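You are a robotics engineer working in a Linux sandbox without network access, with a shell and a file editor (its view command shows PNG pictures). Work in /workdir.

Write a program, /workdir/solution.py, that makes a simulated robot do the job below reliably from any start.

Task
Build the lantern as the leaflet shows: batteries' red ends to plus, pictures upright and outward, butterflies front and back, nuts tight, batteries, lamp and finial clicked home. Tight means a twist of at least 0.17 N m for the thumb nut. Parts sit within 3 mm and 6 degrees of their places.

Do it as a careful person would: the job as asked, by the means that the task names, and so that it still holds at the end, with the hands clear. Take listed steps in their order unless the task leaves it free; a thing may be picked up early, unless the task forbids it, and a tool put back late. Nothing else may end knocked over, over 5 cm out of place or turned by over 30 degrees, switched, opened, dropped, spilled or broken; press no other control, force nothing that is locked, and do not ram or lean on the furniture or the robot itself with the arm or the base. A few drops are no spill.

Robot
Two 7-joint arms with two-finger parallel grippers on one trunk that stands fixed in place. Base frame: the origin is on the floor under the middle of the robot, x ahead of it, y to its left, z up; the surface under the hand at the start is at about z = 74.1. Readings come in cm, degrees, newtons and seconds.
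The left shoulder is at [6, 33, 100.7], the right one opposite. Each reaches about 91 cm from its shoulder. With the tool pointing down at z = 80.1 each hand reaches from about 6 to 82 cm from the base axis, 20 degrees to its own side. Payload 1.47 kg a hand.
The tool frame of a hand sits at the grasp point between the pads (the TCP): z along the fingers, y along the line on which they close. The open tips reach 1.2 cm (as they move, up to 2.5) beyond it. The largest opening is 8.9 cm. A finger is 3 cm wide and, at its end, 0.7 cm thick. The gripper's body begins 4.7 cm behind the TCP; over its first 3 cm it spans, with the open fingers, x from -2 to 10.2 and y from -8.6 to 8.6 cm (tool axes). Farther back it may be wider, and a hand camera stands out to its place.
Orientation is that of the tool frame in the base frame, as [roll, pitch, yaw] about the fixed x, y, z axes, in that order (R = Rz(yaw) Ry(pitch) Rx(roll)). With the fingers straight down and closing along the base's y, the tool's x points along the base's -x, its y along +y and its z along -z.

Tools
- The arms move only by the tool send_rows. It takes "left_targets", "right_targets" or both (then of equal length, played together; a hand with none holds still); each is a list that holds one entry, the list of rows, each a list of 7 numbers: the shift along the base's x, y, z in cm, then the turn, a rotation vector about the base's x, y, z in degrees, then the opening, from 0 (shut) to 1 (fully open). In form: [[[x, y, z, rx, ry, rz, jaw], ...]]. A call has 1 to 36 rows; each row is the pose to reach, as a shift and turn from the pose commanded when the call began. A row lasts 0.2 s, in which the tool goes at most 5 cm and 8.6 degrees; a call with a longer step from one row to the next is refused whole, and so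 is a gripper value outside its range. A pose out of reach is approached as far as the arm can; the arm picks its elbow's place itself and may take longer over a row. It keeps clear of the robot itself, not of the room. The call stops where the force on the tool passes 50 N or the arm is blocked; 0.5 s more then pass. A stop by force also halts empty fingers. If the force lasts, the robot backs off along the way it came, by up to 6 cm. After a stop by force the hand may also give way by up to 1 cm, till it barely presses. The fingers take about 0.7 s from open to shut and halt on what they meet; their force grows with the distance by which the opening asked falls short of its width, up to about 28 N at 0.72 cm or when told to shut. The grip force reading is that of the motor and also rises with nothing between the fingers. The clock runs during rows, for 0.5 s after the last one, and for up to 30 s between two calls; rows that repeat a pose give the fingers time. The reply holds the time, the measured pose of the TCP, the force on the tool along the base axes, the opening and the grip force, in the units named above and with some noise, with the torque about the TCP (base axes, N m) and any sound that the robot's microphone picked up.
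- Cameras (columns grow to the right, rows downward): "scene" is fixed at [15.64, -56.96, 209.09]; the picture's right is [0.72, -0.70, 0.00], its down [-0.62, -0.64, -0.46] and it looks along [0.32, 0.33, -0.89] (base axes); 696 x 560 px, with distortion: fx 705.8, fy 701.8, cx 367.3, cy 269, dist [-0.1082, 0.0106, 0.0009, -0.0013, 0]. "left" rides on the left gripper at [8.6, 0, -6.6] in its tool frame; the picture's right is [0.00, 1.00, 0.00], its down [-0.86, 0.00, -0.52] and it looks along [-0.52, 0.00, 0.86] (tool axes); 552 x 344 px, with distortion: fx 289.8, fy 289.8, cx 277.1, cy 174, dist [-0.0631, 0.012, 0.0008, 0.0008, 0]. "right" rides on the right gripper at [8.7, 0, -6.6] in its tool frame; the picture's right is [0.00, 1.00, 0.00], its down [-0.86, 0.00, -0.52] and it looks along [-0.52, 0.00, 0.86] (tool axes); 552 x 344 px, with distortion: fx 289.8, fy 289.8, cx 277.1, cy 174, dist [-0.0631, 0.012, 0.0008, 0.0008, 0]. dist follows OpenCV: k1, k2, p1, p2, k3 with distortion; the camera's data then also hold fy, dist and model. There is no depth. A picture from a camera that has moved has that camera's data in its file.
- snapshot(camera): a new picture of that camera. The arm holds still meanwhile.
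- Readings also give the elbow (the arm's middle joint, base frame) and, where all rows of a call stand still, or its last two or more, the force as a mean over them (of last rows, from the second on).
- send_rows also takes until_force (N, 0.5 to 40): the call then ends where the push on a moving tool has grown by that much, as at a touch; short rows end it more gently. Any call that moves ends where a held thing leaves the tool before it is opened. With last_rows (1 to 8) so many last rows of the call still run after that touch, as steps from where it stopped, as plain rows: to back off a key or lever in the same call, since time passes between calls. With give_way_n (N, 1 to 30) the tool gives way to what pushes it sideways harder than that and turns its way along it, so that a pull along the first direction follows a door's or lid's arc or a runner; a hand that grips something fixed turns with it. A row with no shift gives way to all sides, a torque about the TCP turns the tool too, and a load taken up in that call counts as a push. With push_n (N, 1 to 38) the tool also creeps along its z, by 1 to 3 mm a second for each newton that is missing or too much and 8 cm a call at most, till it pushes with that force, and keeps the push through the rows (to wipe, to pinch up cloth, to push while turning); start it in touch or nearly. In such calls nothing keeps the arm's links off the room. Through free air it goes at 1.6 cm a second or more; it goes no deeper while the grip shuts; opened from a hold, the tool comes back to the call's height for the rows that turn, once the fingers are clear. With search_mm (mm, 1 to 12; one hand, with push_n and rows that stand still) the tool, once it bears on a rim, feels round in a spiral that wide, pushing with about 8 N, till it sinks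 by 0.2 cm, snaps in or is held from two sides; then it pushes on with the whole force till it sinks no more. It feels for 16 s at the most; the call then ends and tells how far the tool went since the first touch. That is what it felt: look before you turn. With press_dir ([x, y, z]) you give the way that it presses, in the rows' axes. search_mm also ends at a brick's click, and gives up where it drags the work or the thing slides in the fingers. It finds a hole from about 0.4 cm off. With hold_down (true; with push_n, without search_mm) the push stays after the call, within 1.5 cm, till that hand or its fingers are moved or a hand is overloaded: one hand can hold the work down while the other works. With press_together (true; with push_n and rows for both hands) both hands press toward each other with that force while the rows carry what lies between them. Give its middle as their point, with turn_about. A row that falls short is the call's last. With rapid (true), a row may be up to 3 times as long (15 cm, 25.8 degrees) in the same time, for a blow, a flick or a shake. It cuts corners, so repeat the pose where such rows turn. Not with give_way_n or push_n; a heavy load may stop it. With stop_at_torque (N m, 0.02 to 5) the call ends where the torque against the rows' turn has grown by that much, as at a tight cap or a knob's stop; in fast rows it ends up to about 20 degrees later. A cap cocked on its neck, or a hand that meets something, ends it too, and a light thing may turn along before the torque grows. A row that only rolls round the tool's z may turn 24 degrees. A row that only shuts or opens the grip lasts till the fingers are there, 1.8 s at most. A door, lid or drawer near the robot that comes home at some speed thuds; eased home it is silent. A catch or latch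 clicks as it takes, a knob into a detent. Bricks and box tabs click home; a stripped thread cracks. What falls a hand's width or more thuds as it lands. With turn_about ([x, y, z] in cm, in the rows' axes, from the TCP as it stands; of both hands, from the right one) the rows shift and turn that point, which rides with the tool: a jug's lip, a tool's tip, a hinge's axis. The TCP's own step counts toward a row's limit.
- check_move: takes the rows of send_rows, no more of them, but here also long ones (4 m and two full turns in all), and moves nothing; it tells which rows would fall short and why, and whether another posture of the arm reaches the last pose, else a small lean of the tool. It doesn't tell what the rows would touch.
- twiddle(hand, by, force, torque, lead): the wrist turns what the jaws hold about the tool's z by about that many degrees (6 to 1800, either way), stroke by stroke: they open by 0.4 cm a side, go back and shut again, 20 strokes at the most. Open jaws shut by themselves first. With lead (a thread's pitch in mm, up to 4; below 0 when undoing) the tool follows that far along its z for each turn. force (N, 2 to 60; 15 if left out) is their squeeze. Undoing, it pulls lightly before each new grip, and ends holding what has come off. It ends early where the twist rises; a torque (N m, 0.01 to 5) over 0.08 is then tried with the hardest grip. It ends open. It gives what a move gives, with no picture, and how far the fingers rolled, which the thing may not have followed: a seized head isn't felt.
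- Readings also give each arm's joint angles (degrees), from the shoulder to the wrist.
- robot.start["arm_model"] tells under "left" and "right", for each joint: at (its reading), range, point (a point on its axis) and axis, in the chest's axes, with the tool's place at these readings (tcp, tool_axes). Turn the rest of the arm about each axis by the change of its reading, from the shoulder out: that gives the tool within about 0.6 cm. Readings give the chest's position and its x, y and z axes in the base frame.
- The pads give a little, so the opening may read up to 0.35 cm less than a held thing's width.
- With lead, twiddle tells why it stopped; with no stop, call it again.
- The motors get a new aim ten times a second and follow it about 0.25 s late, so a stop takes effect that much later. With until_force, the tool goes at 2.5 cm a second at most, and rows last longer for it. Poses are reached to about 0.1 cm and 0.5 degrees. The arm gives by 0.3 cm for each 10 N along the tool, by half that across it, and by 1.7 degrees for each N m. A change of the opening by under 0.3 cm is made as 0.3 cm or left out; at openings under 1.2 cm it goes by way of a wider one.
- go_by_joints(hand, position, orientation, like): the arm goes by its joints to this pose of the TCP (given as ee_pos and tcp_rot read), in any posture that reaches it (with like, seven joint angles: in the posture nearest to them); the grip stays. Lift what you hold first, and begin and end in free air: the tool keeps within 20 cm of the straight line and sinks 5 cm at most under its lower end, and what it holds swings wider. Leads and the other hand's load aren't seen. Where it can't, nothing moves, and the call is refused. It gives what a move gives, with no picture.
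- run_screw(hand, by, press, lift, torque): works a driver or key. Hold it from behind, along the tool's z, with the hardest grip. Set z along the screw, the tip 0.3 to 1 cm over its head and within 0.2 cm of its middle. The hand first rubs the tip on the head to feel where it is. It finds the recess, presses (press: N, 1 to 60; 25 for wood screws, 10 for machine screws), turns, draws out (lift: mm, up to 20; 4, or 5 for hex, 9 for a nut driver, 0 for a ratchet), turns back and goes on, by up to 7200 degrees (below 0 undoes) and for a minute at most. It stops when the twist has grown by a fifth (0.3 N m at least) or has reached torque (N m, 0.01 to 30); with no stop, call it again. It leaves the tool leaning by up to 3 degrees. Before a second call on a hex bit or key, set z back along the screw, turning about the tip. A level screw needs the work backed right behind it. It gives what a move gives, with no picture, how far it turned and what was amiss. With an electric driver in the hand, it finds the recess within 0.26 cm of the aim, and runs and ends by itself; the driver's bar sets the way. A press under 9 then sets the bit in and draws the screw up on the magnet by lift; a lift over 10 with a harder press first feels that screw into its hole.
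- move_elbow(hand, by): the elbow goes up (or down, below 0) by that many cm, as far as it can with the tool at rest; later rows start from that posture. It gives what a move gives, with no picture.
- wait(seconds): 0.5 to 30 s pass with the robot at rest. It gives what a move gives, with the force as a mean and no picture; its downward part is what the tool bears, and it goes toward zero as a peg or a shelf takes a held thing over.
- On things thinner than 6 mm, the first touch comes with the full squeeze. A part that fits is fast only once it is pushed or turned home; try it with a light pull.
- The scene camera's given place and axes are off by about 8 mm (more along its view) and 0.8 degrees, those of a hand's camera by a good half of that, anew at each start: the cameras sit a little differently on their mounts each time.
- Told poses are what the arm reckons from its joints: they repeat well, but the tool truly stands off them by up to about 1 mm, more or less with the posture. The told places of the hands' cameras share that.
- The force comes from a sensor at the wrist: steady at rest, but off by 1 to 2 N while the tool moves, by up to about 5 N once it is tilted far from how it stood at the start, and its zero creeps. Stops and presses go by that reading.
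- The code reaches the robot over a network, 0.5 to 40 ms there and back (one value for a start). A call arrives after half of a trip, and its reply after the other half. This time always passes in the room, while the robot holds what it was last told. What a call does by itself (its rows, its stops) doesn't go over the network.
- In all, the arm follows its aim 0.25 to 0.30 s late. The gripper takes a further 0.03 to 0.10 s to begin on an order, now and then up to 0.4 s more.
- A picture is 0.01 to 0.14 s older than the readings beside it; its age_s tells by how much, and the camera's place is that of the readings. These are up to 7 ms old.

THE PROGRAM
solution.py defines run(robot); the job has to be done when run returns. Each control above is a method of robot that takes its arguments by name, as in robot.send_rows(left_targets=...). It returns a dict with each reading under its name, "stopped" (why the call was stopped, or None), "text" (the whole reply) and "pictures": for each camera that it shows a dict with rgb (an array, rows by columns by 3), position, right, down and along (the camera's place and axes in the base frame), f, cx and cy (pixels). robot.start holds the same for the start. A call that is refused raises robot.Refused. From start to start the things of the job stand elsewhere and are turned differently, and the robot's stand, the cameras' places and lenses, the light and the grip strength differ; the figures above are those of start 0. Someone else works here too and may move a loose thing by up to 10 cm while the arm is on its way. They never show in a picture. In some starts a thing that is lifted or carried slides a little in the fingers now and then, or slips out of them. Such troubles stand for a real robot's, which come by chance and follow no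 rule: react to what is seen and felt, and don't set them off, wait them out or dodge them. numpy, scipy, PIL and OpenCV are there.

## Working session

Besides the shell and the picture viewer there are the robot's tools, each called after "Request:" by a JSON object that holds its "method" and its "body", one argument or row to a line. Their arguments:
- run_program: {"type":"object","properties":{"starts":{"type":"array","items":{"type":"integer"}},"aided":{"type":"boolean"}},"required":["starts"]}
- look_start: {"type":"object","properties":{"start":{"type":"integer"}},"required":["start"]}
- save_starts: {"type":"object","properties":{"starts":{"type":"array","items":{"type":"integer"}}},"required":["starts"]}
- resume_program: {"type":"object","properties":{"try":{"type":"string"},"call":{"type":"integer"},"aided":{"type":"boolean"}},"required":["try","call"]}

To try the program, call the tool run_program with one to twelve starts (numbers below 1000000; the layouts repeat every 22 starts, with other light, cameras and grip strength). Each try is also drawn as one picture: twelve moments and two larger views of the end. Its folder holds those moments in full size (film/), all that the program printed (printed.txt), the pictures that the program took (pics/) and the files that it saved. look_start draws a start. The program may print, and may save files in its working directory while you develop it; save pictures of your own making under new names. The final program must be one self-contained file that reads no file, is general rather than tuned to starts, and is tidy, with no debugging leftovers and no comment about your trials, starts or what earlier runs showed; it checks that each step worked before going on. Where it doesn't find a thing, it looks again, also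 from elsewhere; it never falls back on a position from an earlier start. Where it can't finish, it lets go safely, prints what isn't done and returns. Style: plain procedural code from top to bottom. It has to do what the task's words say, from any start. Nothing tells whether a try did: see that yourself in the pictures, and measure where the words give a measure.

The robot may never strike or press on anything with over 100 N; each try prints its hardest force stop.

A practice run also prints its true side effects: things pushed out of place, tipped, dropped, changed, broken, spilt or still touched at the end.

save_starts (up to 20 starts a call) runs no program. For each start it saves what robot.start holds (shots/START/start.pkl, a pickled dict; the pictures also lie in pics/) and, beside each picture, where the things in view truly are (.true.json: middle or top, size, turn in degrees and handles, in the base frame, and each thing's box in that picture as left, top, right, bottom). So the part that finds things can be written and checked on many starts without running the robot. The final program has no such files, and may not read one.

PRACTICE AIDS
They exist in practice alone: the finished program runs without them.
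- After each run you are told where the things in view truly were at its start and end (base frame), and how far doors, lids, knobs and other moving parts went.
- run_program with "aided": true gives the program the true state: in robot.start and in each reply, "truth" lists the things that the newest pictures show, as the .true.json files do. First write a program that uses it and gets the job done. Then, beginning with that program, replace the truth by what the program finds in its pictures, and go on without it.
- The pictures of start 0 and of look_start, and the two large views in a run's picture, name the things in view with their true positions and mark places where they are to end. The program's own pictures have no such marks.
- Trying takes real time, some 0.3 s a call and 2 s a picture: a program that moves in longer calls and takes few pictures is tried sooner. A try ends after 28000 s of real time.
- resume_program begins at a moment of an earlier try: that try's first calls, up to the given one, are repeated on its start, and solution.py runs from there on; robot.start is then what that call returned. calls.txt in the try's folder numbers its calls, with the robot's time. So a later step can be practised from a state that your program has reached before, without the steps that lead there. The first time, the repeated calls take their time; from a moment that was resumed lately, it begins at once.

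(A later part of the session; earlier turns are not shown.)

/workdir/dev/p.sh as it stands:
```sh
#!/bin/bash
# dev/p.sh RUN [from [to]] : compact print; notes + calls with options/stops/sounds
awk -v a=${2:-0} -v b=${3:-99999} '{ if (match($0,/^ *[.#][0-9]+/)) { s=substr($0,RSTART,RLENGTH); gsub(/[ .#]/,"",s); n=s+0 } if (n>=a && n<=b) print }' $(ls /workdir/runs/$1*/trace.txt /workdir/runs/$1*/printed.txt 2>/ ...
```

Request:
{"method": "run_program", "body": {
  "starts": [54,55,56,57,58,59,60,61,62,63,64,65],
  "aided": true
}}

```text
start 54: the program ran to its end; ended at 789 s after 514 calls; force stops 0; side effects: none; picture: runs/022_start54/film.png
truly, at the start (base frame, cm): lantern base middle [52.1, 1.0, 81.0], turned 123.0 degrees; amber shade middle [70.1, -13.9, 77.2], turned -104.0 degrees; grooved post middle [64.0, 28.9, 79.2], turned -77.0 degrees; grooved post middle [57.8, 31.7, 79.2], turned -103.0 degrees; grooved post middle [54.6, 27.3, 79.2], turned -70.0 degrees; grooved post middle [48.6, 38.1, 79.2], turned -37.0 degrees; butterfly panel middle [74.9, 15.9, 79.6], turned -66.0 degrees; tulip panel middle [70.7, 25.6, 79.6], turned -66.0 degrees; butterfly panel middle [76.7, 28.2, 79.6], turned -66.0 degrees; tulip panel middle [81.0, 18.5, 79.6], turned -66.0 degrees; top frame middle [83.4, -3.3, 75.1], turned -75.0 degrees; lantern roof middle [74.9, -34.1, 77.1], turned 81.0 degrees; battery middle [43.4, 13.2, 75.3], turned -40.0 degrees; battery middle [75.1, 5.8, 75.3], turned 156.0 degrees; lamp unit middle [52.7, -16.6, 77.0], turned 1.0 degrees; thumb nut middle [64.9, -16.8, 75.3], turned -68.0 degrees
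truly, at the end (base frame, cm): lantern base middle [42.3, -0.1, 81.0], turned 91.0 degrees; amber shade middle [42.3, 0.0, 81.3], turned -46.0 degrees; grooved post middle [37.8, -4.8, 80.6], turned -179.0 degrees; grooved post middle [37.7, 4.5, 80.6], turned -180.0 degrees; grooved post middle [47.0, -4.7, 80.6], turned -179.0 degrees; grooved post middle [46.8, 4.6, 80.6], turned -179.0 degrees; butterfly panel middle [47.0, 0.0, 80.8], turned 91.0 degrees; tulip panel middle [42.2, 4.6, 80.8], turned -179.0 degrees; butterfly panel middle [37.6, -0.1, 80.8], turned -89.0 degrees; tulip panel middle [42.4, -4.8, 80.8], turned 0.0 degrees; top frame middle [42.3, -0.1, 85.7], turned 90.0 degrees; lantern roof middle [42.4, -0.1, 88.1], turned 172.0 degrees; lamp unit middle [42.3, -0.1, 78.8], turned -89.0 degrees; thumb nut middle [46.8, 4.5, 87.5], turned -30.0 degrees; thumb nut middle [46.9, -4.7, 87.5], turned 84.0 degrees; thumb nut middle [37.7, -4.8, 87.5], turned 27.0 degrees
Trying again, as the battery does not sit in its place.
The lantern is built.

start 55: the program ran to its end; ended at 892 s after 554 calls; force stops 0; side effects: none; picture: runs/022_start55/film.png
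truly, at the start (base frame, cm): lantern base middle [58.6, -5.8, 80.4], turned -96.0 degrees; amber shade middle [57.0, -28.8, 76.6], turned -102.0 degrees; grooved post middle [49.4, 12.9, 78.6], turned -100.0 degrees; grooved post middle [58.2, 20.1, 78.6], turned -100.0 degrees; grooved post middle [67.6, 23.0, 78.6], turned -69.0 degrees; grooved post middle [55.8, 28.2, 78.6], turned -81.0 degrees; butterfly panel middle [70.6, 4.2, 79.0], turned -102.0 degrees; tulip panel middle [72.8, 14.6, 79.0], turned -102.0 degrees; butterfly panel middle [79.3, 13.2, 79.0], turned -102.0 degrees; tulip panel middle [77.0, 2.8, 79.0], turned -102.0 degrees; top frame middle [73.8, -15.0, 74.5], turned -83.0 degrees; lantern roof middle [67.4, -39.9, 76.6], turned -82.0 degrees; battery middle [76.8, 30.7, 74.7], turned -138.0 degrees; battery middle [62.9, 20.4, 74.7], turned -92.0 degrees; lamp unit middle [38.1, -8.7, 76.4], turned -110.0 degrees; thumb nut middle [54.8, -23.7, 74.7], turned 138.0 degrees
truly, at the end (base frame, cm): lantern base middle [34.0, 18.1, 80.4], turned -89.0 degrees; amber shade middle [34.0, 18.1, 80.7], turned 32.0 degrees; grooved post middle [29.4, 13.4, 80.0], turned -90.0 degrees; grooved post middle [29.4, 22.7, 80.0], turned 0.0 degrees; grooved post middle [38.5, 22.7, 80.0], turned 91.0 degrees; grooved post middle [38.7, 13.5, 80.0], turned -179.0 degrees; tulip panel middle [34.0, 13.4, 80.2], turned 1.0 degrees; tulip panel middle [34.0, 22.8, 80.2], turned -180.0 degrees; top frame middle [34.0, 18.2, 85.1], turned 1.0 degrees; lamp unit middle [34.0, 18.1, 78.2], turned 91.0 degrees; thumb nut middle [29.4, 22.6, 86.9], turned 64.0 degrees; thumb nut middle [38.6, 13.5, 86.9], turned -32.0 degrees; thumb nut middle [29.4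, 13.4, 86.9], turned -116.0 degrees; thumb nut middle [38.6, 22.7, 86.9], turned -165.0 degrees; resin pen middle [63.8, 42.9, 75.9], turned -94.0 degrees; resin pen middle [64.1, 47.7, 75.9], turned -94.0 degrees
Trying again, as the nut was not seen between the fingers.
The lantern is built.

start 56: the program ran to its end; ended at 931 s after 637 calls; force stops 1, the hardest at 50 N; side effects: none; picture: runs/022_start56/film.png
truly, at the start (base frame, cm): lantern base middle [48.5, -26.1, 79.8], turned 59.0 degrees; amber shade middle [61.2, -46.2, 76.0], turned -32.0 degrees; grooved post middle [68.0, 1.7, 78.0], turned -87.0 degrees; grooved post middle [57.3, 6.0, 78.0], turned -84.0 degrees; grooved post middle [62.4, 4.6, 78.0], turned -109.0 degrees; grooved post middle [69.5, 15.2, 78.0], turned -124.0 degrees; butterfly panel middle [77.7, -13.4, 78.3], turned -100.0 degrees; tulip panel middle [79.6, -2.9, 78.3], turned -100.0 degrees; butterfly panel middle [86.1, -4.1, 78.3], turned -100.0 degrees; tulip panel middle [84.2, -14.5, 78.3], turned -100.0 degrees; top frame middle [77.5, -35.6, 73.9], turned -112.0 degrees; lantern roof middle [71.9, -48.5, 75.9], turned 86.0 degrees; battery middle [71.3, -23.4, 74.1], turned 4.0 degrees; battery middle [71.8, -16.6, 74.1], turned 120.0 degrees; lamp unit middle [60.0, -55.8, 75.8], turned -150.0 degrees; thumb nut middle [60.7, -30.7, 74.1], turned -71.0 degrees
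truly, at the end (base frame, cm): lantern base middle [41.9, 0.1, 79.8], turned 90.0 degrees; amber shade middle [41.8, 0.1, 80.1], turned 8.0 degrees; grooved post middle [37.3, 4.7, 79.4], turned 90.0 degrees; grooved post middle [46.5, -4.6, 79.4], turned 179.0 degrees; grooved post middle [46.5, 4.6, 79.4], turned 90.0 degrees; grooved post middle [37.2, -4.5, 79.4], turned 178.0 degrees; tulip panel middle [41.9, 4.7, 79.5], turned 179.0 degrees; butterfly panel middle [37.2, 0.1, 79.5], turned -90.0 degrees; top frame middle [41.9, 0.1, 84.5], turned -90.0 degrees; lantern roof middle [42.0, 0.2, 86.9], turned 154.0 degrees; lamp unit middle [41.9, 0.1, 77.6], turned -90.0 degrees; thumb nut middle [37.3, 4.7, 86.3], turned 57.0 degrees
Trying again, as the base slipped out.
Trying again, as the battery does not sit in its place.
Trying again, as the hand was stopped on its way across.
Trying again, as the hand was stopped on its way up.
Trying again, as the hand was stopped on its way across.
Trying again, as the finial was not seen between the fingers.
The lantern is built.

start 57: the program ran to its end; ended at 989 s after 472 calls; force stops 0; side effects: none; picture: runs/022_start57/film.png
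truly, at the start (base frame, cm): lantern base middle [61.1, -5.6, 80.7], turned 1.0 degrees; amber shade middle [50.0, -8.7, 76.9], turned -44.0 degrees; grooved post middle [66.0, 14.4, 78.9], turned -82.0 degrees; grooved post middle [53.1, 13.2, 78.9], turned -123.0 degrees; grooved post middle [61.7, 15.8, 78.9], turned -57.0 degrees; grooved post middle [53.1, 22.7, 78.9], turned -54.0 degrees; butterfly panel middle [72.0, -4.6, 79.2], turned -89.0 degrees; tulip panel middle [71.8, 6.0, 79.2], turned -89.0 degrees; butterfly panel middle [78.4, 6.1, 79.2], turned -89.0 degrees; tulip panel middle [78.6, -4.5, 79.2], turned -89.0 degrees; top frame middle [76.3, -20.4, 74.8], turned -77.0 degrees; lantern roof middle [79.7, -35.2, 76.8], turned -86.0 degrees; battery middle [66.3, 21.9, 75.0], turned 21.0 degrees; battery middle [56.6, -21.7, 75.0], turned 146.0 degrees; lamp unit middle [44.2, 4.9, 76.7], turned 161.0 degrees; thumb nut middle [48.8, -22.1, 75.0], turned 144.0 degrees
truly, at the end (base frame, cm): lantern base middle [32.0, 17.9, 80.7], turned -1.0 degrees; amber shade middle [31.9, 18.0, 81.0], turned -104.0 degrees; grooved post middle [27.4, 22.5, 80.3], turned 0.0 degrees; grooved post middle [27.3, 13.3, 80.3], turned -92.0 degrees; grooved post middle [36.6, 22.4, 80.3], turned 88.0 degrees; grooved post middle [36.5, 13.3, 80.3], turned -90.0 degrees; butterfly panel middle [31.9, 13.3, 80.4], turned 0.0 degrees; tulip panel middle [36.6, 17.8, 80.4], turned 89.0 degrees; butterfly panel middle [81.6, 4.5, 75.9], turned -113.0 degrees; tulip panel middle [78.3, -4.5, 79.2], turned -89.0 degrees; top frame middle [76.3, -20.4, 74.8], turned -77.0 degrees; lantern roof middle [79.7, -35.2, 76.8], turned -86.0 degrees; lamp unit middle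 [32.0, 17.9, 78.5], turned 179.0 degrees; thumb nut middle [48.8, -22.1, 75.0], turned 144.0 degrees; thumb nut middle [53.0, -32.4, 75.0], turned -65.0 degrees; thumb nut middle [62.2, -28.0, 75.0], turned -96.0 degrees
Trying again, as the battery does not sit in its place.
Trying again, as the butterfly slipped out.
Trying again, as the butterfly cannot be reached.
Trying again, as the butterfly did not go in.
Trying again, as the butterfly was not seen in its place.
Trying again, as the butterfly cannot be reached.
Trying again, as the butterfly cannot be reached.
Trying again, as the butterfly cannot be reached.
Trying again, as the butterfly cannot be reached.
Trying again, as the butterfly cannot be reached.
Trying again, as the butterfly cannot be reached.
Giving up, as the butterfly cannot be reached. Not built in: butterfly, tulip, frame, nut, nut, nut, nut, roof, finial.

start 58: the program ran to its end; ended at 668 s after 477 calls; force stops 0; side effects: none; picture: runs/022_start58/film.png
truly, at the start (base frame, cm): lantern base middle [52.7, -3.2, 79.5], turned 104.0 degrees; amber shade middle [63.3, -38.6, 75.7], turned 136.0 degrees; grooved post middle [53.6, 20.6, 77.7], turned -79.0 degrees; grooved post middle [51.8, 28.4, 77.7], turned -119.0 degrees; grooved post middle [64.4, 26.2, 77.7], turned -56.0 degrees; grooved post middle [60.1, 29.6, 77.7], turned -81.0 degrees; butterfly panel middle [71.3, 5.3, 78.0], turned -76.0 degrees; tulip panel middle [68.7, 15.5, 78.0], turned -76.0 degrees; butterfly panel middle [75.1, 17.2, 78.0], turned -76.0 degrees; tulip panel middle [77.7, 6.9, 78.0], turned -76.0 degrees; top frame middle [69.6, -12.9, 73.6], turned -100.0 degrees; lantern roof middle [76.1, -41.3, 75.6], turned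 108.0 degrees; battery middle [49.8, -17.5, 73.8], turned 35.0 degrees; battery middle [62.7, 35.6, 73.8], turned -116.0 degrees; lamp unit middle [36.1, -21.7, 75.5], turned -135.0 degrees; thumb nut middle [66.6, -24.8, 73.8], turned -88.0 degrees
truly, at the end (base frame, cm): lantern base middle [42.1, 0.0, 79.5], turned 135.0 degrees; amber shade middle [42.2, 0.0, 79.8], turned -15.0 degrees; grooved post middle [48.6, 0.0, 79.1], turned -136.0 degrees; grooved post middle [42.1, 6.6, 79.1], turned -45.0 degrees; grooved post middle [42.1, -6.5, 79.1], turned -135.0 degrees; grooved post middle [35.7, 0.0, 79.1], turned -45.0 degrees; butterfly panel middle [45.4, 3.4, 79.2], turned 135.0 degrees; tulip panel middle [38.8, 3.4, 79.2], turned -135.0 degrees; butterfly panel middle [38.8, -3.2, 79.2], turned -45.0 degrees; tulip panel middle [45.4, -3.2, 79.2], turned 45.0 degrees; top frame middle [42.2, 0.0, 84.2], turned -45.0 degrees; lantern roof middle [42.2, 0.1, 86.6], turned -116.0 degrees; lamp unit middle [42.1, 0.0, 77.3], turned -45.0 degrees; thumb nut middle [42.1, -6.5, 86.0], turned -88.0 degrees; thumb nut middle [48.6, 0.0, 86.0], turned -62.0 degrees; thumb nut middle [42.1, 6.5, 86.0], turned 178.0 degrees
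Trying again, as the battery does not sit in its place.
The lantern is built.

start 59: the program ran to its end; ended at 805 s after 551 calls; force stops 0; side effects: none; picture: runs/022_start59/film.png
truly, at the start (base frame, cm): lantern base middle [59.2, 1.1, 81.3], turned -97.0 degrees; amber shade middle [47.0, 3.0, 77.5], turned 99.0 degrees; grooved post middle [43.9, 21.5, 79.5], turned -106.0 degrees; grooved post middle [49.2, 30.3, 79.5], turned -64.0 degrees; grooved post middle [56.5, 31.8, 79.5], turned -127.0 degrees; grooved post middle [57.6, 23.3, 79.5], turned -96.0 degrees; butterfly panel middle [70.9, 6.1, 79.8], turned -93.0 degrees; tulip panel middle [71.5, 16.7, 79.8], turned -93.0 degrees; butterfly panel middle [78.1, 16.3, 79.8], turned -93.0 degrees; tulip panel middle [77.5, 5.7, 79.8], turned -93.0 degrees; top frame middle [71.4, -17.7, 75.4], turned -2.0 degrees; lantern roof middle [70.2, -30.5, 77.4], turned -68.0 degrees; battery middle [76.3, 29.9, 75.6], turned 154.0 degrees; battery middle [65.5, 17.2, 75.6], turned 150.0 degrees; lamp unit middle [41.4, -12.6, 77.3], turned 127.0 degrees; thumb nut middle [57.4, -11.5, 75.6], turned -82.0 degrees
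truly, at the end (base frame, cm): lantern base middle [33.8, -0.1, 81.3], turned -89.0 degrees; amber shade middle [33.8, -0.1, 81.6], turned 159.0 degrees; grooved post middle [29.1, 4.4, 80.9], turned -89.0 degrees; grooved post middle [29.2, -4.8, 80.9], turned 1.0 degrees; grooved post middle [38.4, 4.6, 80.9], turned -89.0 degrees; grooved post middle [38.5, -4.6, 80.9], turned -89.0 degrees; butterfly panel middle [29.2, -0.2, 81.0], turned -89.0 degrees; tulip panel middle [34.0, -4.7, 81.0], turned 2.0 degrees; butterfly panel middle [38.5, 0.0, 81.0], turned 91.0 degrees; tulip panel middle [33.8, 4.6, 81.0], turned -179.0 degrees; top frame middle [33.9, 0.0, 86.0], turned 91.0 degrees; lantern roof middle [33.9, 0.0, 88.4], turned -159.0 degrees; lamp unit middle [33.8, -0.1, 79.1], turned 91.0 degrees; thumb nut middle [29.3, -4.8, 87.8], turned 130.0 degrees; thumb nut middle [38.5, -4.6, 87.8], turned -114.0 degrees; thumb nut middle [29.1, 4.4, 87.8], turned 51.0 degrees
Trying again, as the post slipped out.
Trying again, as the hand was stopped on its way across.
Trying again, as the hand was stopped on its way across.
The lantern is built.

start 60: the program ran to its end; ended at 824 s after 514 calls; force stops 0; side effects: none; picture: runs/022_start60/film.png
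truly, at the start (base frame, cm): lantern base middle [59.0, -13.6, 79.4], turned -90.0 degrees; amber shade middle [38.4, -36.5, 75.6], turned 103.0 degrees; grooved post middle [58.0, 12.1, 77.6], turned -122.0 degrees; grooved post middle [50.3, 10.4, 77.6], turned -110.0 degrees; grooved post middle [52.6, 18.4, 77.6], turned -79.0 degrees; grooved post middle [72.9, 23.7, 77.6], turned -56.0 degrees; butterfly panel middle [69.1, -4.3, 78.0], turned -89.0 degrees; tulip panel middle [68.9, 6.3, 78.0], turned -89.0 degrees; butterfly panel middle [75.5, 6.4, 78.0], turned -89.0 degrees; tulip panel middle [75.7, -4.2, 78.0], turned -89.0 degrees; top frame middle [70.6, -27.8, 73.5], turned -87.0 degrees; lantern roof middle [70.2, -52.2, 75.6], turned -17.0 degrees; battery middle [73.1, 15.8, 73.7], turned -34.0 degrees; battery middle [81.8, 14.1, 73.7], turned 22.0 degrees; lamp unit middle [41.2, -5.8, 75.4], turned -4.0 degrees; thumb nut middle [53.4, -29.5, 73.7], turned -62.0 degrees
truly, at the end (base frame, cm): lantern base middle [31.7, 11.4, 79.4], turned -91.0 degrees; amber shade middle [31.7, 11.4, 79.7], turned 103.0 degrees; grooved post middle [36.4, 15.8, 79.0], turned 179.0 degrees; grooved post middle [27.0, 6.9, 79.0], turned 178.0 degrees; grooved post middle [36.2, 6.6, 79.0], turned 89.0 degrees; grooved post middle [27.2, 16.1, 79.0], turned 89.0 degrees; butterfly panel middle [27.0, 11.5, 79.2], turned -91.0 degrees; tulip panel middle [31.6, 6.7, 79.2], turned -2.0 degrees; butterfly panel middle [36.4, 11.2, 79.2], turned 89.0 degrees; tulip panel middle [31.8, 16.0, 79.2], turned 178.0 degrees; top frame middle [31.7, 11.5, 84.1], turned -91.0 degrees; lantern roof middle [31.7, 11.5, 86.6], turned -109.0 degrees; lamp unit middle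 [31.7, 11.4, 77.2], turned -91.0 degrees; thumb nut middle [27.2, 16.1, 85.9], turned -79.0 degrees; thumb nut middle [36.4, 15.8, 85.9], turned -130.0 degrees; thumb nut middle [27.0, 6.9, 85.9], turned 77.0 degrees
Trying again, as the battery was not seen between the fingers.
The lantern is built.

start 61: the program ran to its end; ended at 1263 s after 576 calls; force stops 0; side effects: none; picture: runs/022_start61/film.png
truly, at the start (base frame, cm): lantern base middle [59.2, -0.8, 80.8], turned -111.0 degrees; amber shade middle [53.7, -46.9, 77.0], turned 55.0 degrees; grooved post middle [62.9, 18.3, 79.0], turned -82.0 degrees; grooved post middle [54.2, 24.6, 79.0], turned -65.0 degrees; grooved post middle [57.5, 19.5, 79.0], turned -69.0 degrees; grooved post middle [66.4, 30.2, 79.0], turned -61.0 degrees; butterfly panel middle [72.2, 2.2, 79.3], turned -101.0 degrees; tulip panel middle [74.2, 12.7, 79.3], turned -101.0 degrees; butterfly panel middle [80.7, 11.5, 79.3], turned -101.0 degrees; tulip panel middle [78.7, 1.0, 79.3], turned -101.0 degrees; top frame middle [73.0, -19.5, 74.9], turned -97.0 degrees; lantern roof middle [68.7, -35.4, 76.9], turned -59.0 degrees; battery middle [40.3, -4.0, 75.1], turned 101.0 degrees; battery middle [71.4, -8.9, 75.1], turned -14.0 degrees; lamp unit middle [44.8, -30.7, 76.8], turned 98.0 degrees; thumb nut middle [54.5, -18.2, 75.1], turned 64.0 degrees
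truly, at the end (base frame, cm): lantern base middle [40.0, 13.9, 80.8], turned -135.0 degrees; amber shade middle [40.1, 13.9, 81.1], turned 134.0 degrees; grooved post middle [40.0, 7.3, 80.4], turned 135.0 degrees; grooved post middle [40.1, 20.4, 80.4], turned -135.0 degrees; grooved post middle [33.5, 13.9, 80.4], turned 135.0 degrees; grooved post middle [46.5, 13.8, 80.4], turned -45.0 degrees; butterfly panel middle [36.8, 17.2, 80.5], turned -136.0 degrees; tulip panel middle [36.7, 10.6, 80.5], turned -45.0 degrees; butterfly panel middle [43.4, 10.5, 80.5], turned 45.0 degrees; tulip panel middle [43.4, 17.1, 80.5], turned 135.0 degrees; top frame middle [40.1, 13.9, 85.5], turned 135.0 degrees; lantern roof middle [68.7, -35.4, 76.9], turned -59.0 degrees; thumb nut middle [33.5, 13.9, 87.3], turned -145.0 degrees; thumb nut middle [69.9, -23.5, 75.5], turned -70.0 degrees; thumb nut middle [40.0, 20.4, 87.3], turned -75.0 degrees; thumb nut middle [40.0, 7.4, 87.3], turned -4.0 degrees
Trying again, as the hand was stopped on its way across.
Trying again, as the hand was stopped on its way across.
Trying again, as the nut cannot be reached.
Trying again, as the nut cannot be reached.
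Trying again, as the nut cannot be reached.
Trying again, as the nut cannot be reached.
Trying again, as the nut cannot be reached.
Trying again, as the nut cannot be reached.
Trying again, as the nut cannot be reached.
Trying again, as the nut cannot be reached.
Trying again, as the nut cannot be reached.
Trying again, as the nut cannot be reached.
Giving up, as the nut cannot be reached. Not built in: nut, roof, finial.

start 62: the program ran to its end; ended at 928 s after 594 calls; force stops 0; side effects: none; picture: runs/022_start62/film.png
truly, at the start (base frame, cm): lantern base middle [49.7, 1.3, 80.5], turned 84.0 degrees; amber shade middle [47.7, -18.3, 76.7], turned 0.0 degrees; grooved post middle [59.6, 22.2, 78.7], turned -134.0 degrees; grooved post middle [44.6, 16.3, 78.7], turned -61.0 degrees; grooved post middle [65.9, 24.6, 78.7], turned -98.0 degrees; grooved post middle [70.3, 32.0, 78.7], turned -116.0 degrees; butterfly panel middle [67.0, 4.3, 79.0], turned -82.0 degrees; tulip panel middle [65.5, 14.8, 79.0], turned -82.0 degrees; butterfly panel middle [72.1, 15.7, 79.0], turned -82.0 degrees; tulip panel middle [73.5, 5.2, 79.0], turned -82.0 degrees; top frame middle [64.9, -15.7, 74.6], turned 173.0 degrees; lantern roof middle [67.8, -43.0, 76.6], turned -51.0 degrees; battery middle [65.0, -4.8, 74.8], turned 17.0 degrees; battery middle [59.9, 15.5, 74.8], turned -61.0 degrees; lamp unit middle [40.0, -19.5, 76.5], turned -12.0 degrees; thumb nut middle [48.0, -9.1, 74.8], turned -80.0 degrees
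truly, at the end (base frame, cm): lantern base middle [50.2, 0.9, 80.5], turned 89.0 degrees; amber shade middle [50.1, 0.8, 80.8], turned 144.0 degrees; grooved post middle [54.6, -3.9, 80.1], turned 179.0 degrees; grooved post middle [45.7, 5.6, 80.1], turned 180.0 degrees; grooved post middle [45.5, -3.6, 80.1], turned -2.0 degrees; tulip panel middle [50.3, 5.6, 80.2], turned 179.0 degrees; butterfly panel middle [45.5, 1.0, 80.2], turned -91.0 degrees; tulip panel middle [50.1, -3.8, 80.2], turned -2.0 degrees; top frame middle [50.2, 0.9, 85.2], turned -91.0 degrees; lantern roof middle [50.3, 1.0, 87.6], turned 38.0 degrees; lamp unit middle [50.2, 0.9, 78.3], turned 89.0 degrees; thumb nut middle [45.5, -3.6, 87.0], turned 114.0 degrees; thumb nut middle [45.6, 5.6, 87.0], turned -61.0 degrees; thumb nut middle [54.7, -3.8, 87.0], turned 35.0 degrees; thumb nut middle [54.8, 5.4, 87.0], turned 51.0 degrees; crystal finial middle [50.3, 1.0, 90.9], turned -41.0 degrees
Trying again, as the battery does not sit in its place.
Trying again, as the hand was stopped on its way up.
Trying again, as the hand was stopped on its way up.
Trying again, as the nut was not seen in its place.
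Trying again, as the hand was stopped on its way up.
The lantern is built.

start 63: the program ran to its end; ended at 754 s after 502 calls; force stops 0; side effects: none; picture: runs/022_start63/film.png
truly, at the start (base frame, cm): lantern base middle [52.7, -3.9, 80.7], turned 92.0 degrees; amber shade middle [47.8, -17.9, 76.9], turned -50.0 degrees; grooved post middle [66.1, 11.1, 78.9], turned -85.0 degrees; grooved post middle [51.1, 21.3, 78.9], turned -104.0 degrees; grooved post middle [59.9, 27.0, 78.9], turned -94.0 degrees; grooved post middle [67.3, 35.9, 78.9], turned -54.0 degrees; butterfly panel middle [71.7, 5.5, 79.2], turned -96.0 degrees; tulip panel middle [72.7, 16.1, 79.2], turned -96.0 degrees; butterfly panel middle [79.3, 15.4, 79.2], turned -96.0 degrees; tulip panel middle [78.3, 4.9, 79.2], turned -96.0 degrees; top frame middle [69.6, -18.1, 74.8], turned -93.0 degrees; lantern roof middle [57.5, -42.6, 76.8], turned 62.0 degrees; battery middle [71.0, -7.2, 75.0], turned 3.0 degrees; battery middle [66.1, 22.9, 75.0], turned -6.0 degrees; lamp unit middle [37.6, 6.3, 76.7], turned 88.0 degrees; thumb nut middle [54.6, -18.4, 75.0], turned -96.0 degrees
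truly, at the end (base frame, cm): lantern base middle [38.5, -7.6, 80.7], turned 89.0 degrees; amber shade middle [38.5, -7.5, 81.0], turned 113.0 degrees; grooved post middle [34.0, -2.9, 80.3], turned 178.0 degrees; grooved post middle [43.0, -12.2, 80.3], turned -2.0 degrees; grooved post middle [43.2, -3.0, 80.3], turned -1.0 degrees; grooved post middle [33.8, -12.1, 80.3], turned -90.0 degrees; butterfly panel middle [43.1, -7.6, 80.4], turned 89.0 degrees; tulip panel middle [38.6, -2.9, 80.4], turned 179.0 degrees; butterfly panel middle [33.8, -7.4, 80.4], turned -91.0 degrees; tulip panel middle [38.4, -12.2, 80.4], turned -1.0 degrees; top frame middle [38.5, -7.5, 85.4], turned -1.0 degrees; lamp unit middle [38.5, -7.6, 78.5], turned 89.0 degrees; thumb nut middle [34.0, -2.9, 87.2], turned -142.0 degrees; thumb nut middle [43.0, -12.3, 87.2], turned -157.0 degrees; thumb nut middle [33.8, -12.1, 87.2], turned -61.0 degrees; crystal finial middle [38.6, -7.5, 91.1], turned 99.0 degrees
Trying again, as the battery does not sit in its place.
Trying again, as the lamp was not seen between the fingers.
The lantern is built.

start 64: the program ran to its end; ended at 678 s after 464 calls; force stops 0; side effects: none; picture: runs/022_start64/film.png
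truly, at the start (base frame, cm): lantern base middle [55.2, -8.8, 80.3], turned 9.0 degrees; amber shade middle [63.0, -34.0, 76.5], turned -90.0 degrees; grooved post middle [61.8, 18.5, 78.5], turned -104.0 degrees; grooved post middle [55.5, 16.9, 78.5], turned -110.0 degrees; grooved post middle [58.4, 23.8, 78.5], turned -122.0 degrees; grooved post middle [70.3, 16.0, 78.5], turned -115.0 degrees; butterfly panel middle [70.3, -3.6, 78.8], turned -87.0 degrees; tulip panel middle [69.7, 7.0, 78.8], turned -87.0 degrees; butterfly panel middle [76.3, 7.4, 78.8], turned -87.0 degrees; tulip panel middle [76.9, -3.2, 78.8], turned -87.0 degrees; top frame middle [73.4, -21.8, 74.4], turned -97.0 degrees; lantern roof middle [62.1, -44.5, 76.4], turned -120.0 degrees; battery middle [75.0, 30.7, 74.6], turned -120.0 degrees; battery middle [48.6, 11.3, 74.6], turned -154.0 degrees; lamp unit middle [54.3, -31.7, 76.3], turned 159.0 degrees; thumb nut middle [51.5, -23.3, 74.6], turned -84.0 degrees
truly, at the end (base frame, cm): lantern base middle [40.2, -4.3, 80.3], turned -1.0 degrees; amber shade middle [40.2, -4.3, 80.6], turned -163.0 degrees; grooved post middle [44.8, 0.2, 79.9], turned -1.0 degrees; grooved post middle [35.5, -8.8, 79.9], turned -91.0 degrees; grooved post middle [44.7, -8.9, 79.9], turned 179.0 degrees; grooved post middle [35.7, 0.4, 79.9], turned -91.0 degrees; butterfly panel middle [40.1, -8.9, 80.0], turned -1.0 degrees; tulip panel middle [44.8, -4.4, 80.0], turned 89.0 degrees; butterfly panel middle [40.2, 0.4, 80.0], turned 179.0 degrees; top frame middle [40.2, -4.2, 85.0], turned 179.0 degrees; lantern roof middle [40.3, -4.2, 87.4], turned -136.0 degrees; lamp unit middle [40.2, -4.3, 78.1], turned 179.0 degrees; thumb nut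 middle [44.7, -9.0, 86.8], turned -14.0 degrees; thumb nut middle [35.5, -8.8, 86.8], turned -179.0 degrees; thumb nut middle [44.8, 0.2, 86.8], turned -34.0 degrees; thumb nut middle [35.6, 0.4, 86.8], turned 12.0 degrees
The lantern is built.

start 65: the program ran to its end; ended at 741 s after 488 calls; force stops 0; side effects: none; picture: runs/022_start65/film.png
truly, at the start (base frame, cm): lantern base middle [60.0, -3.3, 80.3], turned 92.0 degrees; amber shade middle [38.3, -26.3, 76.5], turned 39.0 degrees; grooved post middle [60.5, 20.3, 78.5], turned -89.0 degrees; grooved post middle [49.9, 25.7, 78.5], turned -60.0 degrees; grooved post middle [60.8, 28.0, 78.5], turned -74.0 degrees; grooved post middle [63.2, 33.5, 78.5], turned -91.0 degrees; butterfly panel middle [70.6, 14.8, 78.9], turned -119.0 degrees; tulip panel middle [75.7, 24.1, 78.9], turned -119.0 degrees; butterfly panel middle [81.5, 21.0, 78.9], turned -119.0 degrees; tulip panel middle [76.4, 11.7, 78.9], turned -119.0 degrees; top frame middle [74.6, -16.1, 74.4], turned -92.0 degrees; lantern roof middle [72.4, -35.6, 76.5], turned -129.0 degrees; battery middle [43.6, -11.7, 74.6], turned -171.0 degrees; battery middle [76.6, 35.6, 74.6], turned 148.0 degrees; lamp unit middle [43.7, 0.6, 76.3], turned -156.0 degrees; thumb nut middle [55.3, -22.6, 74.6], turned -146.0 degrees
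truly, at the end (base frame, cm): lantern base middle [40.1, 16.3, 80.3], turned 89.0 degrees; amber shade middle [40.1, 16.4, 80.6], turned -50.0 degrees; grooved post middle [35.5, 11.9, 79.9], turned 179.0 degrees; tulip panel middle [40.0, 11.7, 80.1], turned -1.0 degrees; butterfly panel middle [35.5, 16.4, 80.1], turned -91.0 degrees; top frame middle [40.2, 16.4, 85.0], turned -1.0 degrees; lantern roof middle [40.2, 16.5, 87.5], turned -40.0 degrees; lamp unit middle [40.1, 16.3, 78.1], turned 89.0 degrees; thumb nut middle [44.8, 20.8, 86.8], turned 124.0 degrees; thumb nut middle [44.6, 11.6, 86.8], turned -72.0 degrees; thumb nut middle [35.6, 21.0, 86.8], turned -166.0 degrees; thumb nut middle [35.4, 11.8, 86.8], turned -16.0 degrees; crystal finial middle [40.2, 16.5, 90.8], turned 159.0 degrees; resin pen middle [62.2, 45.4, 75.8], turned -92.0 degrees; resin pen middle [62.4, 50.2, 75.8], turned -92.0 degrees; pen rest middle [62.7, 50.3, 74.8], turned -92.0 degrees
The lantern is built.
```

```bash
cd /workdir
for s in 54 55 56 57 58 59 60 61 62 63; do echo == $s; PAT='TROUBLE|searched|gone|left the tool|thud|force on the tool (passed|reached|rose)|blocked' W=190 dev/p.sh 022_start$s | awk '!seen[$3 $4 $5 $6 $7]++ || !/cannot be reached|searched/' | head -22; done
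```

```text
== 54
#145 t246 TROUBLE the battery does not sit in its place
== 55
#477 t762 TROUBLE the nut was not seen between the fingers
#492 t800 searched nut [47.34 -0.48 74.03 0.07 0.79]
== 56
   .71 send r  [48.43 -26.15 80.48] F [0 0.0 -0.6] T [0.01 0.02 -0.01] o 2.79 stopped in row 3 (right hand): the held thing left the tool
#71 t113 TROUBLE the base slipped out
#81 t126 searched base [48.3 -26.06 73.45 0.22 0.58]
   .186 send r {'push_n': 38, 'press_dir': [0, 0, -1]} [40.76 0.15 79.31] F [-0.2 0.3 0] T [-0.06 -0.01 -0.02] o 0 heard: snap stops so far: 1, the hardest at 50 N stopped in row 3 (right ha
#187 t296 TROUBLE the battery does not sit in its place
   .494 go_b r  [62.73 -24.13 91.32] F [-0.4 1.4 -0.1] T [-0.15 -0.04 -0.01] o 0 heard: thud stops so far: 1, the hardest at 50 N stopped (right hand): the held thing left the tool
#494 t710 TROUBLE the hand was stopped on its way across
#509 t739 searched nut [55.0 -24.51 72.92 0.6 0.58]
   .537 send r  [71.91 -48.48 88.51] F [0.1 0.4 -0.7] T [-0.08 0.01 -0.01] o 0 heard: thud stops so far: 1, the hardest at 50 N stopped in row 4 (right hand): the held thing left the tool
#537 t775 TROUBLE the hand was stopped on its way up
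#548 t796 searched roof [71.02 -49.89 73.35 0.11 0.76]
   .558 go_b r  [59.03 -11.42 94.32] F [-2.4 8.8 1.0] T [-0.88 -0.25 0.02] o 0 heard: thud stops so far: 1, the hardest at 50 N stopped (right hand): the held thing left the tool
#558 t810 TROUBLE the hand was stopped on its way across
#573 t841 searched roof [63.59 -17.14 73.28 0.08 0.67]
#598 t871 TROUBLE the finial was not seen between the fingers
#612 t900 searched finial [56.98 -34.01 73.34 0.16 0.61]
== 57
#103 t184 TROUBLE the battery does not sit in its place
   .311 send l  [77.96 6.09 87.5] F [0.4 -0.4 -0.7] T [0.03 0.02 0] o 3.48 stopped in row 3 (left hand): the held thing left the tool
#311 t488 TROUBLE the butterfly slipped out
#326 t520 searched butterfly [78.1 4.97 74.88 0.2 0.57]
#326 t520 TROUBLE the butterfly cannot be reached
#339 t576 searched butterfly [78.0 5.0 74.91 0.14 0.63]
#378 t620 TROUBLE the butterfly did not go in
#397 t654 TROUBLE the butterfly was not seen in its place
#410 t681 searched butterfly [78.98 6.63 74.92 101.15 0.35]
#423 t745 searched butterfly [78.3 7.15 74.47 90.03 0.41]
#436 t798 searched butterfly [77.93 6.24 76.84 103.34 0.68]
#449 t856 searched butterfly [77.87 6.26 76.88 103.43 0.65]
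#460 t909 searched butterfly [77.86 6.25 76.86 103.38 0.67]
#471 t961 searched butterfly [86.52 -6.67 86.05 94.22 0.39]
== 58
#103 t161 TROUBLE the battery does not sit in its place
== 59
   .174 send l  [43.93 21.48 87.33] F [0.1 -0.1 -0.5] T [0.01 0.02 0] o 0 stopped in row 3 (left hand): the held thing left the tool
#174 t268 TROUBLE the post slipped out
#189 t298 searched post [43.85 21.41 74.95 0.18 0.71] [49.3 30.25 74.82 0.13 0.6] [57.71 23.2 74.88 0.18 0.64] [56.59 31.71 74.87 0.13 0.63]
   .239 go_b l  [40.18 -3.34 99.91] F [-1.3 -1.4 -0.7] T [0.1 -0.08 0.01] o 0 heard: thud stopped (left hand): the held thing left the tool
#239 t374 TROUBLE the hand was stopped on its way across
#254 t403 searched post [36.5 -15.31 76.12 90.04 0.7] [56.59 31.71 74.87 0.13 0.63]
   .458 go_b r  [41.94 1.15 93.95] F [-4.4 3.8 1.2] T [-0.4 -0.52 -0.03] o 0 heard: thud stopped (right hand): the held thing left the tool
#458 t672 TROUBLE the hand was stopped on its way across
#473 t700 searched nut [42.89 6.61 74.91 0.01 0.77]
== 60
#104 t186 TROUBLE the battery was not seen between the fingers
#117 t220 searched battery [76.09 20.92 73.67 90.06 0.53]
== 61
   .370 go_b r  [43.94 0.84 92.62] F [-2.4 2.7 0] T [-0.21 -0.23 0] o 0 heard: thud stopped (right hand): the held thing left the tool
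#370 t546 TROUBLE the hand was stopped on its way across
#385 t580 searched nut [43.64 18.89 78.05 100.75 0.48] [54.51 -18.25 74.39 0.04 0.74] [52.8 -30.89 74.42 0.11 0.82]
   .413 go_b r  [44.31 2.63 92.46] F [-3.0 3.5 0.8] T [-0.3 -0.28 0.01] o 0 heard: thud stopped (right hand): the held thing left the tool
#413 t618 TROUBLE the hand was stopped on its way across
#428 t649 searched nut [38.77 0.64 74.37 0.06 0.83] [43.64 18.89 78.05 100.75 0.48]
#464 t700 TROUBLE the nut cannot be reached
#477 t762 searched nut [32.7 14.15 78.0 89.18 0.65]
#489 t819 searched nut [46.8 17.39 76.6 75.68 0.61]
#501 t878 searched nut [34.38 16.56 77.4 100.0 0.48]
#515 t940 searched nut [41.67 20.62 77.79 99.29 0.5]
#527 t998 searched nut [46.99 12.74 77.68 96.2 0.53]
#539 t1055 searched nut [39.22 20.89 77.74 91.92 0.62]
#551 t1112 searched nut [32.4 15.29 77.21 111.32 0.38]
#563 t1170 searched nut [47.7 15.22 86.8 94.86 0.56]
#575 t1228 searched nut [38.95 20.76 77.57 94.53 0.61]
== 62
#82 t145 TROUBLE the battery does not sit in its place
   .374 send r  [54.1 -35.84 89.01] F [0 0.1 0] T [-0.03 0.02 -0.01] o 0 stopped in row 5 (right hand): the held thing left the tool
#374 t549 TROUBLE the hand was stopped on its way up
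#392 t586 searched nut [48.0 -9.1 74.01 0.02 0.67] [54.19 -35.91 74.07 0.1 0.79] [64.78 -27.42 73.89 0.05 0.74]
   .403 send r  [54.34 -35.86 89.13] F [0.4 -0.3 -0.3] T [0.02 0.06 -0.01] o 0 heard: thud stopped in row 5 (right hand): the held thing left the tool
#403 t609 TROUBLE the hand was stopped on its way up
#425 t659 TROUBLE the nut was not seen in its place
   .452 send r  [54.15 -35.89 88.56] F [-0.1 0 0.0] T [-0.04 0.02 0] o 0 stopped in row 5 (right hand): the held thing left the tool
#452 t714 TROUBLE the hand was stopped on its way up
== 63
#104 t168 TROUBLE the battery does not sit in its place
#143 t226 TROUBLE the lamp was not seen between the fingers
#157 t258 searched lamp [45.27 4.68 74.21 0.03 0.66]
```

```bash
cd /workdir && PAT=. W=230 dev/p.sh 022_start56 172 200; echo; PAT='^#|push_n|snap' W=170 dev/p.sh 022_start58 85 112
```

```text
#172 t276 load battery 0.74 [-0.02 0.02 0.09 0 0.34 -0.26]
#172 t276 lantern 0.62 [-0.06 -0.08 -0.02 0 0.0 -0.1]
   .173 send r  [40.69 -0.05 80.38] F [0.3 0.4 -0.7] T [-0.06 0.04 -0.03] o 1.35
   .174 send r {'until_force': 6} [40.64 -0.07 78.81] F [-0.3 -2.0 1.6] T [-0.08 0.04 -0.02] o 1.35
   .175 send r {'until_force': 5} [40.63 -0.07 78.76] F [0.3 0 -0.1] T [-0.1 0.03 -0.02] o 1.35 STOP
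#175 t279 touch battery 0.61
#175 t279 in battery 0.61
   .176 send r {'push_n': 12, 'press_dir': [0, 0, -1]} [40.64 -0.05 78.74] F [-3.2 -3.4 10.7] T [-0.24 0.18 -0.04] o 1.35
#176 t281 pushed battery 12.0 0.59
   .177 send r {'push_n': 22, 'press_dir': [0, 0, -1]} [40.64 -0.04 78.73] F [-6.7 -6.8 21.4] T [-0.45 0.27 -0.05] o 1.35
#177 t282 pushed battery 22.0 0.58
   .178 send r {'push_n': 30, 'press_dir': [0, 0, -1]} [40.64 -0.03 78.72] F [-9.4 -9.4 30.0] T [-0.63 0.34 -0.07] o 1.35
#178 t284 pushed battery 30.0 0.57
   .179 send r  [40.6 -0.05 78.76] F [0.1 0.7 -0.6] T [-0.09 0.01 -0.02] o 1.89
   .180 send r  [40.57 -0.02 88.7] F [0.2 0.2 -1.1] T [-0.03 0.03 -0.03] o 1.89
#181 t287 lantern 0.59 [0.09 0 -0.01 0 0.0 -0.17]
#181 t287 seated battery 0.87 [-0.02 -0.05 0.65 -0.15 0 0.13]
   .182 send r  [40.59 0 88.72] F [-0.1 0.4 -0.8] T [-0.05 -0.01 -0.03] o 0.0
   .183 go_b r  [40.66 0.16 88.4] F [-0.2 0.4 -0.6] T [-0.06 -0.03 -0.03] o 0.0
   .184 send r  [40.49 0.11 81.42] F [0 0.5 -0.5] T [-0.06 0 -0.03] o 0.0
   .185 send r {'until_force': 5} [40.62 0.09 79.72] F [0.5 0.2 -0.6] T [-0.03 0.07 -0.03] o 0 STOP
   .186 send r {'push_n': 38, 'press_dir': [0, 0, -1]} [40.76 0.15 79.31] F [-0.2 0.3 0] T [-0.06 -0.01 -0.02] o 0 heard: snap stops so far: 1, the hardest at 50 N stopped in row 3 (right hand): the force on the tool passed its li
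#186 t294 pressed battery 0.1
   .187 send r  [40.77 0.08 90.23] F [0.1 0.4 -0.8] T [-0.05 0.01 -0.03] o 0 stops so far: 1, the hardest at 50 N
#187 t296 TROUBLE the battery does not sit in its place
   .188 send r  [40.71 0.11 95.26] F [0 0.4 -0.7] T [-0.06 -0.01 -0.02] o 0 stops so far: 1, the hardest at 50 N
   .189 go_b r  [54.21 0.17 100.72] F [0.1 0.5 -0.7] T [-0.08 0.02 -0.02] o 0 stops so far: 1, the hardest at 50 N
   .190 send r  [54.21 0.16 100.73] F [0.1 0.5 -0.6] T [-0.07 0.02 -0.02] o 8.88 stops so far: 1, the hardest at 50 N
   .192 go_b r  [41.98 12.34 100.77] F [0.2 0.4 -0.4] T [-0.06 0.02 -0.03] o 8.88 stops so far: 1, the hardest at 50 N
   .194 go_b r  [42.02 -12.1 100.68] F [0.2 0.3 -0.7] T [-0.05 0.03 -0.03] o 8.88 stops so far: 1, the hardest at 50 N
#195 t307 lantern 0.22 [2.0 -2.93 0.08 0 0 0.08]
#195 t307 lantern 0.58 [0 -3.95 0.08 0 0.0 0.05]
#195 t307 lantern 0.58 [3.98 0.06 0.08 0 0.0 0.05]
#195 t307 lantern 0.58 [0 0.0 0.08 0 0.0 0]
#196 t307 lantern 0.61 [0.05 0.02 -0.01 0 0.0 -0.13]
#196 t307 seated battery 0.79 [-0.07 -0.01 0.01 -0.1 0 0.4]
#196 t307 === STEP 2.0 lamp cpu 61.75
#196 t307 take lamp right 2.91 tilt 0.21 0 2.4 [59.92 -55.68 73.39]
   .197 send r  [42.01 -12.05 100.75] F [0.2 0.3 -0.7] T [-0.04 0.03 -0.03] o 3.99 stops so far: 1, the hardest at 50 N
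   .198 go_b r  [59.86 -55.75 85.25] F [-0.2 0.8 -1.1] T [-0.11 -0.04 -0.03] o 3.99 stops so far: 1, the hardest at 50 N
   .200 send r  [59.95 -55.66 81.36] F [0.1 0.3 -0.5] T [-0.04 0.01 -0.03] o 3.99 stops so far: 1, the hardest at 50 N

#86 t139 load battery 0.75 [-0.01 -0.03 0.04 0 -0.87 0.28]
#86 t139 lantern 0.68 [0 -0.01 0.03 0 0.0 -0.07]
#88 t141 load battery 0.76 [-0.08 0 0.13 0 1.6 -0.02]
#88 t141 lantern 0.71 [0.02 0 0.02 0 0 0.02]
#91 t145 touch battery 0.69
#91 t145 in battery 0.69
   .92 send r {'push_n': 12, 'press_dir': [0, 0, -1]} [43.23 0.96 78.45] F [-1.8 -2.9 11.0] T [-0.23 -0.04 -0.04] o 1.4
#92 t146 pushed battery 12.0 0.68
   .93 send r {'push_n': 22, 'press_dir': [0, 0, -1]} [43.23 0.96 78.44] F [-6.0 -6.2 21.2] T [-0.44 -0.02 -0.21] o 1.4
#93 t148 pushed battery 22.0 0.67
   .94 send r {'push_n': 30, 'press_dir': [0, 0, -1]} [43.22 0.97 78.43] F [-9.3 -9.0 29.3] T [-0.57 -0.01 -0.19] o 1.4
#94 t150 pushed battery 30.0 0.66
#97 t153 lantern 0.65 [-0.01 0.06 0 0 0.0 0.1]
#97 t153 seated battery 0.75 [0.05 0.02 0.71 -0.14 -0.16 -0.49]
   .102 send r {'push_n': 38, 'press_dir': [0, 0, -1]} [43.25 1.15 79.01] F [-10.5 -10.9 39.4] T [-0.32 0.38 0.11] o 0 heard: snap
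#102 t160 pressed battery 0.09
#103 t161 TROUBLE the battery does not sit in its place
#111 t172 lantern 0.55 [-2.89 -2.97 0.04 0 0 0.27]
#111 t172 lantern 0.56 [-0.06 -3.01 0.05 0 0 0.18]
#111 t172 lantern 0.56 [1.37 -1.61 0.05 0 0.0 0.17]
#111 t172 lantern 0.56 [-0.01 2.65 0.05 0 0 0.18]
#111 t172 lantern 0.56 [0 0 0.05 0 0 0]
#112 t172 lantern 0.66 [0 0.07 0.02 0 0.0 -0.2]
#112 t172 seated battery 0.42 [0.04 0.02 0.18 0.18 0.19 0.12]
#112 t172 === STEP 1.0 battery cpu 36.11
#112 t172 take battery left 6.01 tilt 0.1 0 1.4 [62.68 35.57 73.74]
```

```bash
cd /workdir && for r in runs/022*; do echo -n "${r:14} "; grep -E "STEP|pushed|pressed|snap|take (battery|lamp|finial)" $r/trace.txt | awk '/STEP/{if($6~/batt|lamp|fin/)printf " |%s",substr($6,1,2)} /take/{printf " [%s w%s]",$9,$10} /pushed/{printf " %d:%s",$5,$6} /pressed/{printf " P:%s",$5} /snap/{printf " *"}'; echo; done
```

```text
54  |ba [0.0 w1.4] * 12:-0.0 |ba [10.0 w1.4] [0.0 w1.4] 12:0.75 22:0.74 30:0.7 * P:0.07 |la [0.0 w2.4] 12:0.13 * 22:0.02 |fi [0.0 w2.3] 12:0.22 * 22:0.13
55  |ba [8.0 w1.4] 12:0.75 * 22:0.1 |ba [0.0 w5.0] [0.0 w1.4] * 12:0.12 |la [0.0 w2.4] 12:0.19 * 22:0.11 |fi [0.0 w2.3] 12:0.16 22:0.08 * 30:-0.33
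56  |ba [0.0 w1.4] 12:0.51 22:0.49 * 30:-0.25 |ba [0.0 w5.0] [0.0 w1.4] 12:0.59 22:0.58 30:0.57 * P:0.1 |la [0.0 w2.4] 12:0.07 * 22:-0.04 |fi [0.0 w2.3] [0.0 w2.3] 12:0.22 22:0.19 * 30:0.02
57  |ba [0.0 w1.4] 12:0.4 22:0.39 30:0.39 * P:0.09 |ba [0.0 w1.4] * 12:0.02 |la [0.0 w2.4] 12:0.16 * 22:0.05
58  |ba [0.0 w1.4] 12:0.68 22:0.67 30:0.66 * P:0.09 |ba [0.0 w1.4] * 12:0.05 |la [0.0 w2.4] 12:0.15 22:0.13 * 30:0.0 |fi [0.0 w2.3] 12:0.17 22:0.14 * 30:-0.25
59  |ba [0.0 w1.4] 12:0.75 * 22:-0.07 |ba [0.0 w1.4] * 12:0.17 |la [0.0 w2.4] 12:0.11 * 22:0.01 |fi [0.0 w2.3] 12:0.11 * 22:-0.0
60  |ba [0.0 w1.4] 12:0.76 * 22:-0.04 |ba [21.48 w1.4] [0.0 w1.4] 12:0.77 22:0.14 * 30:-0.28 |la [0.0 w2.4] 12:0.21 22:0.19 * 30:0.09 |fi [35.0 w2.3] 12:0.12 * 22:0.04
61  |ba [0.0 w1.4] * 12:0.09 |ba [0.0 w1.4] * 12:0.17 |la [0.0 w2.4] 12:0.2 22:0.18 * 30:-0.02
62  |ba [0.0 w1.4] 12:0.7 22:0.51 30:0.5 * P:0.19 |ba [0.0 w1.4] * 12:-0.09 |la [0.0 w2.4] 12:0.17 22:0.17 * 30:0.03 |fi [0.0 w2.3] 12:0.1 * 22:-0.02
63  |ba [0.0 w1.4] 12:0.51 22:0.5 30:0.49 * P:0.09 |ba [0.0 w1.4] 12:0.74 * 22:-0.06 |la [0.0 w2.4] [0.0 w2.4] 12:0.13 * 22:0.05 |fi [0.0 w2.3] 12:0.17 * 22:0.07
64  |ba [0.0 w1.4] 12:0.85 22:0.07 * 30:-0.27 |ba [0.0 w1.4] 12:0.67 22:0.22 * 30:-0.34 |la [0.0 w2.4] 12:0.1 22:0.07 * 30:-0.05 |fi [0.0 w2.3] 12:0.13 22:0.06 * 30:-0.27
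65  |ba [0.0 w1.4] * 12:0.03 |ba [0.0 w1.4] * 12:0.08 |la [0.0 w2.4] 12:0.12 22:0.11 * 30:-0.05 |fi [0.0 w2.3] 12:0.13 * 22:0.03
```

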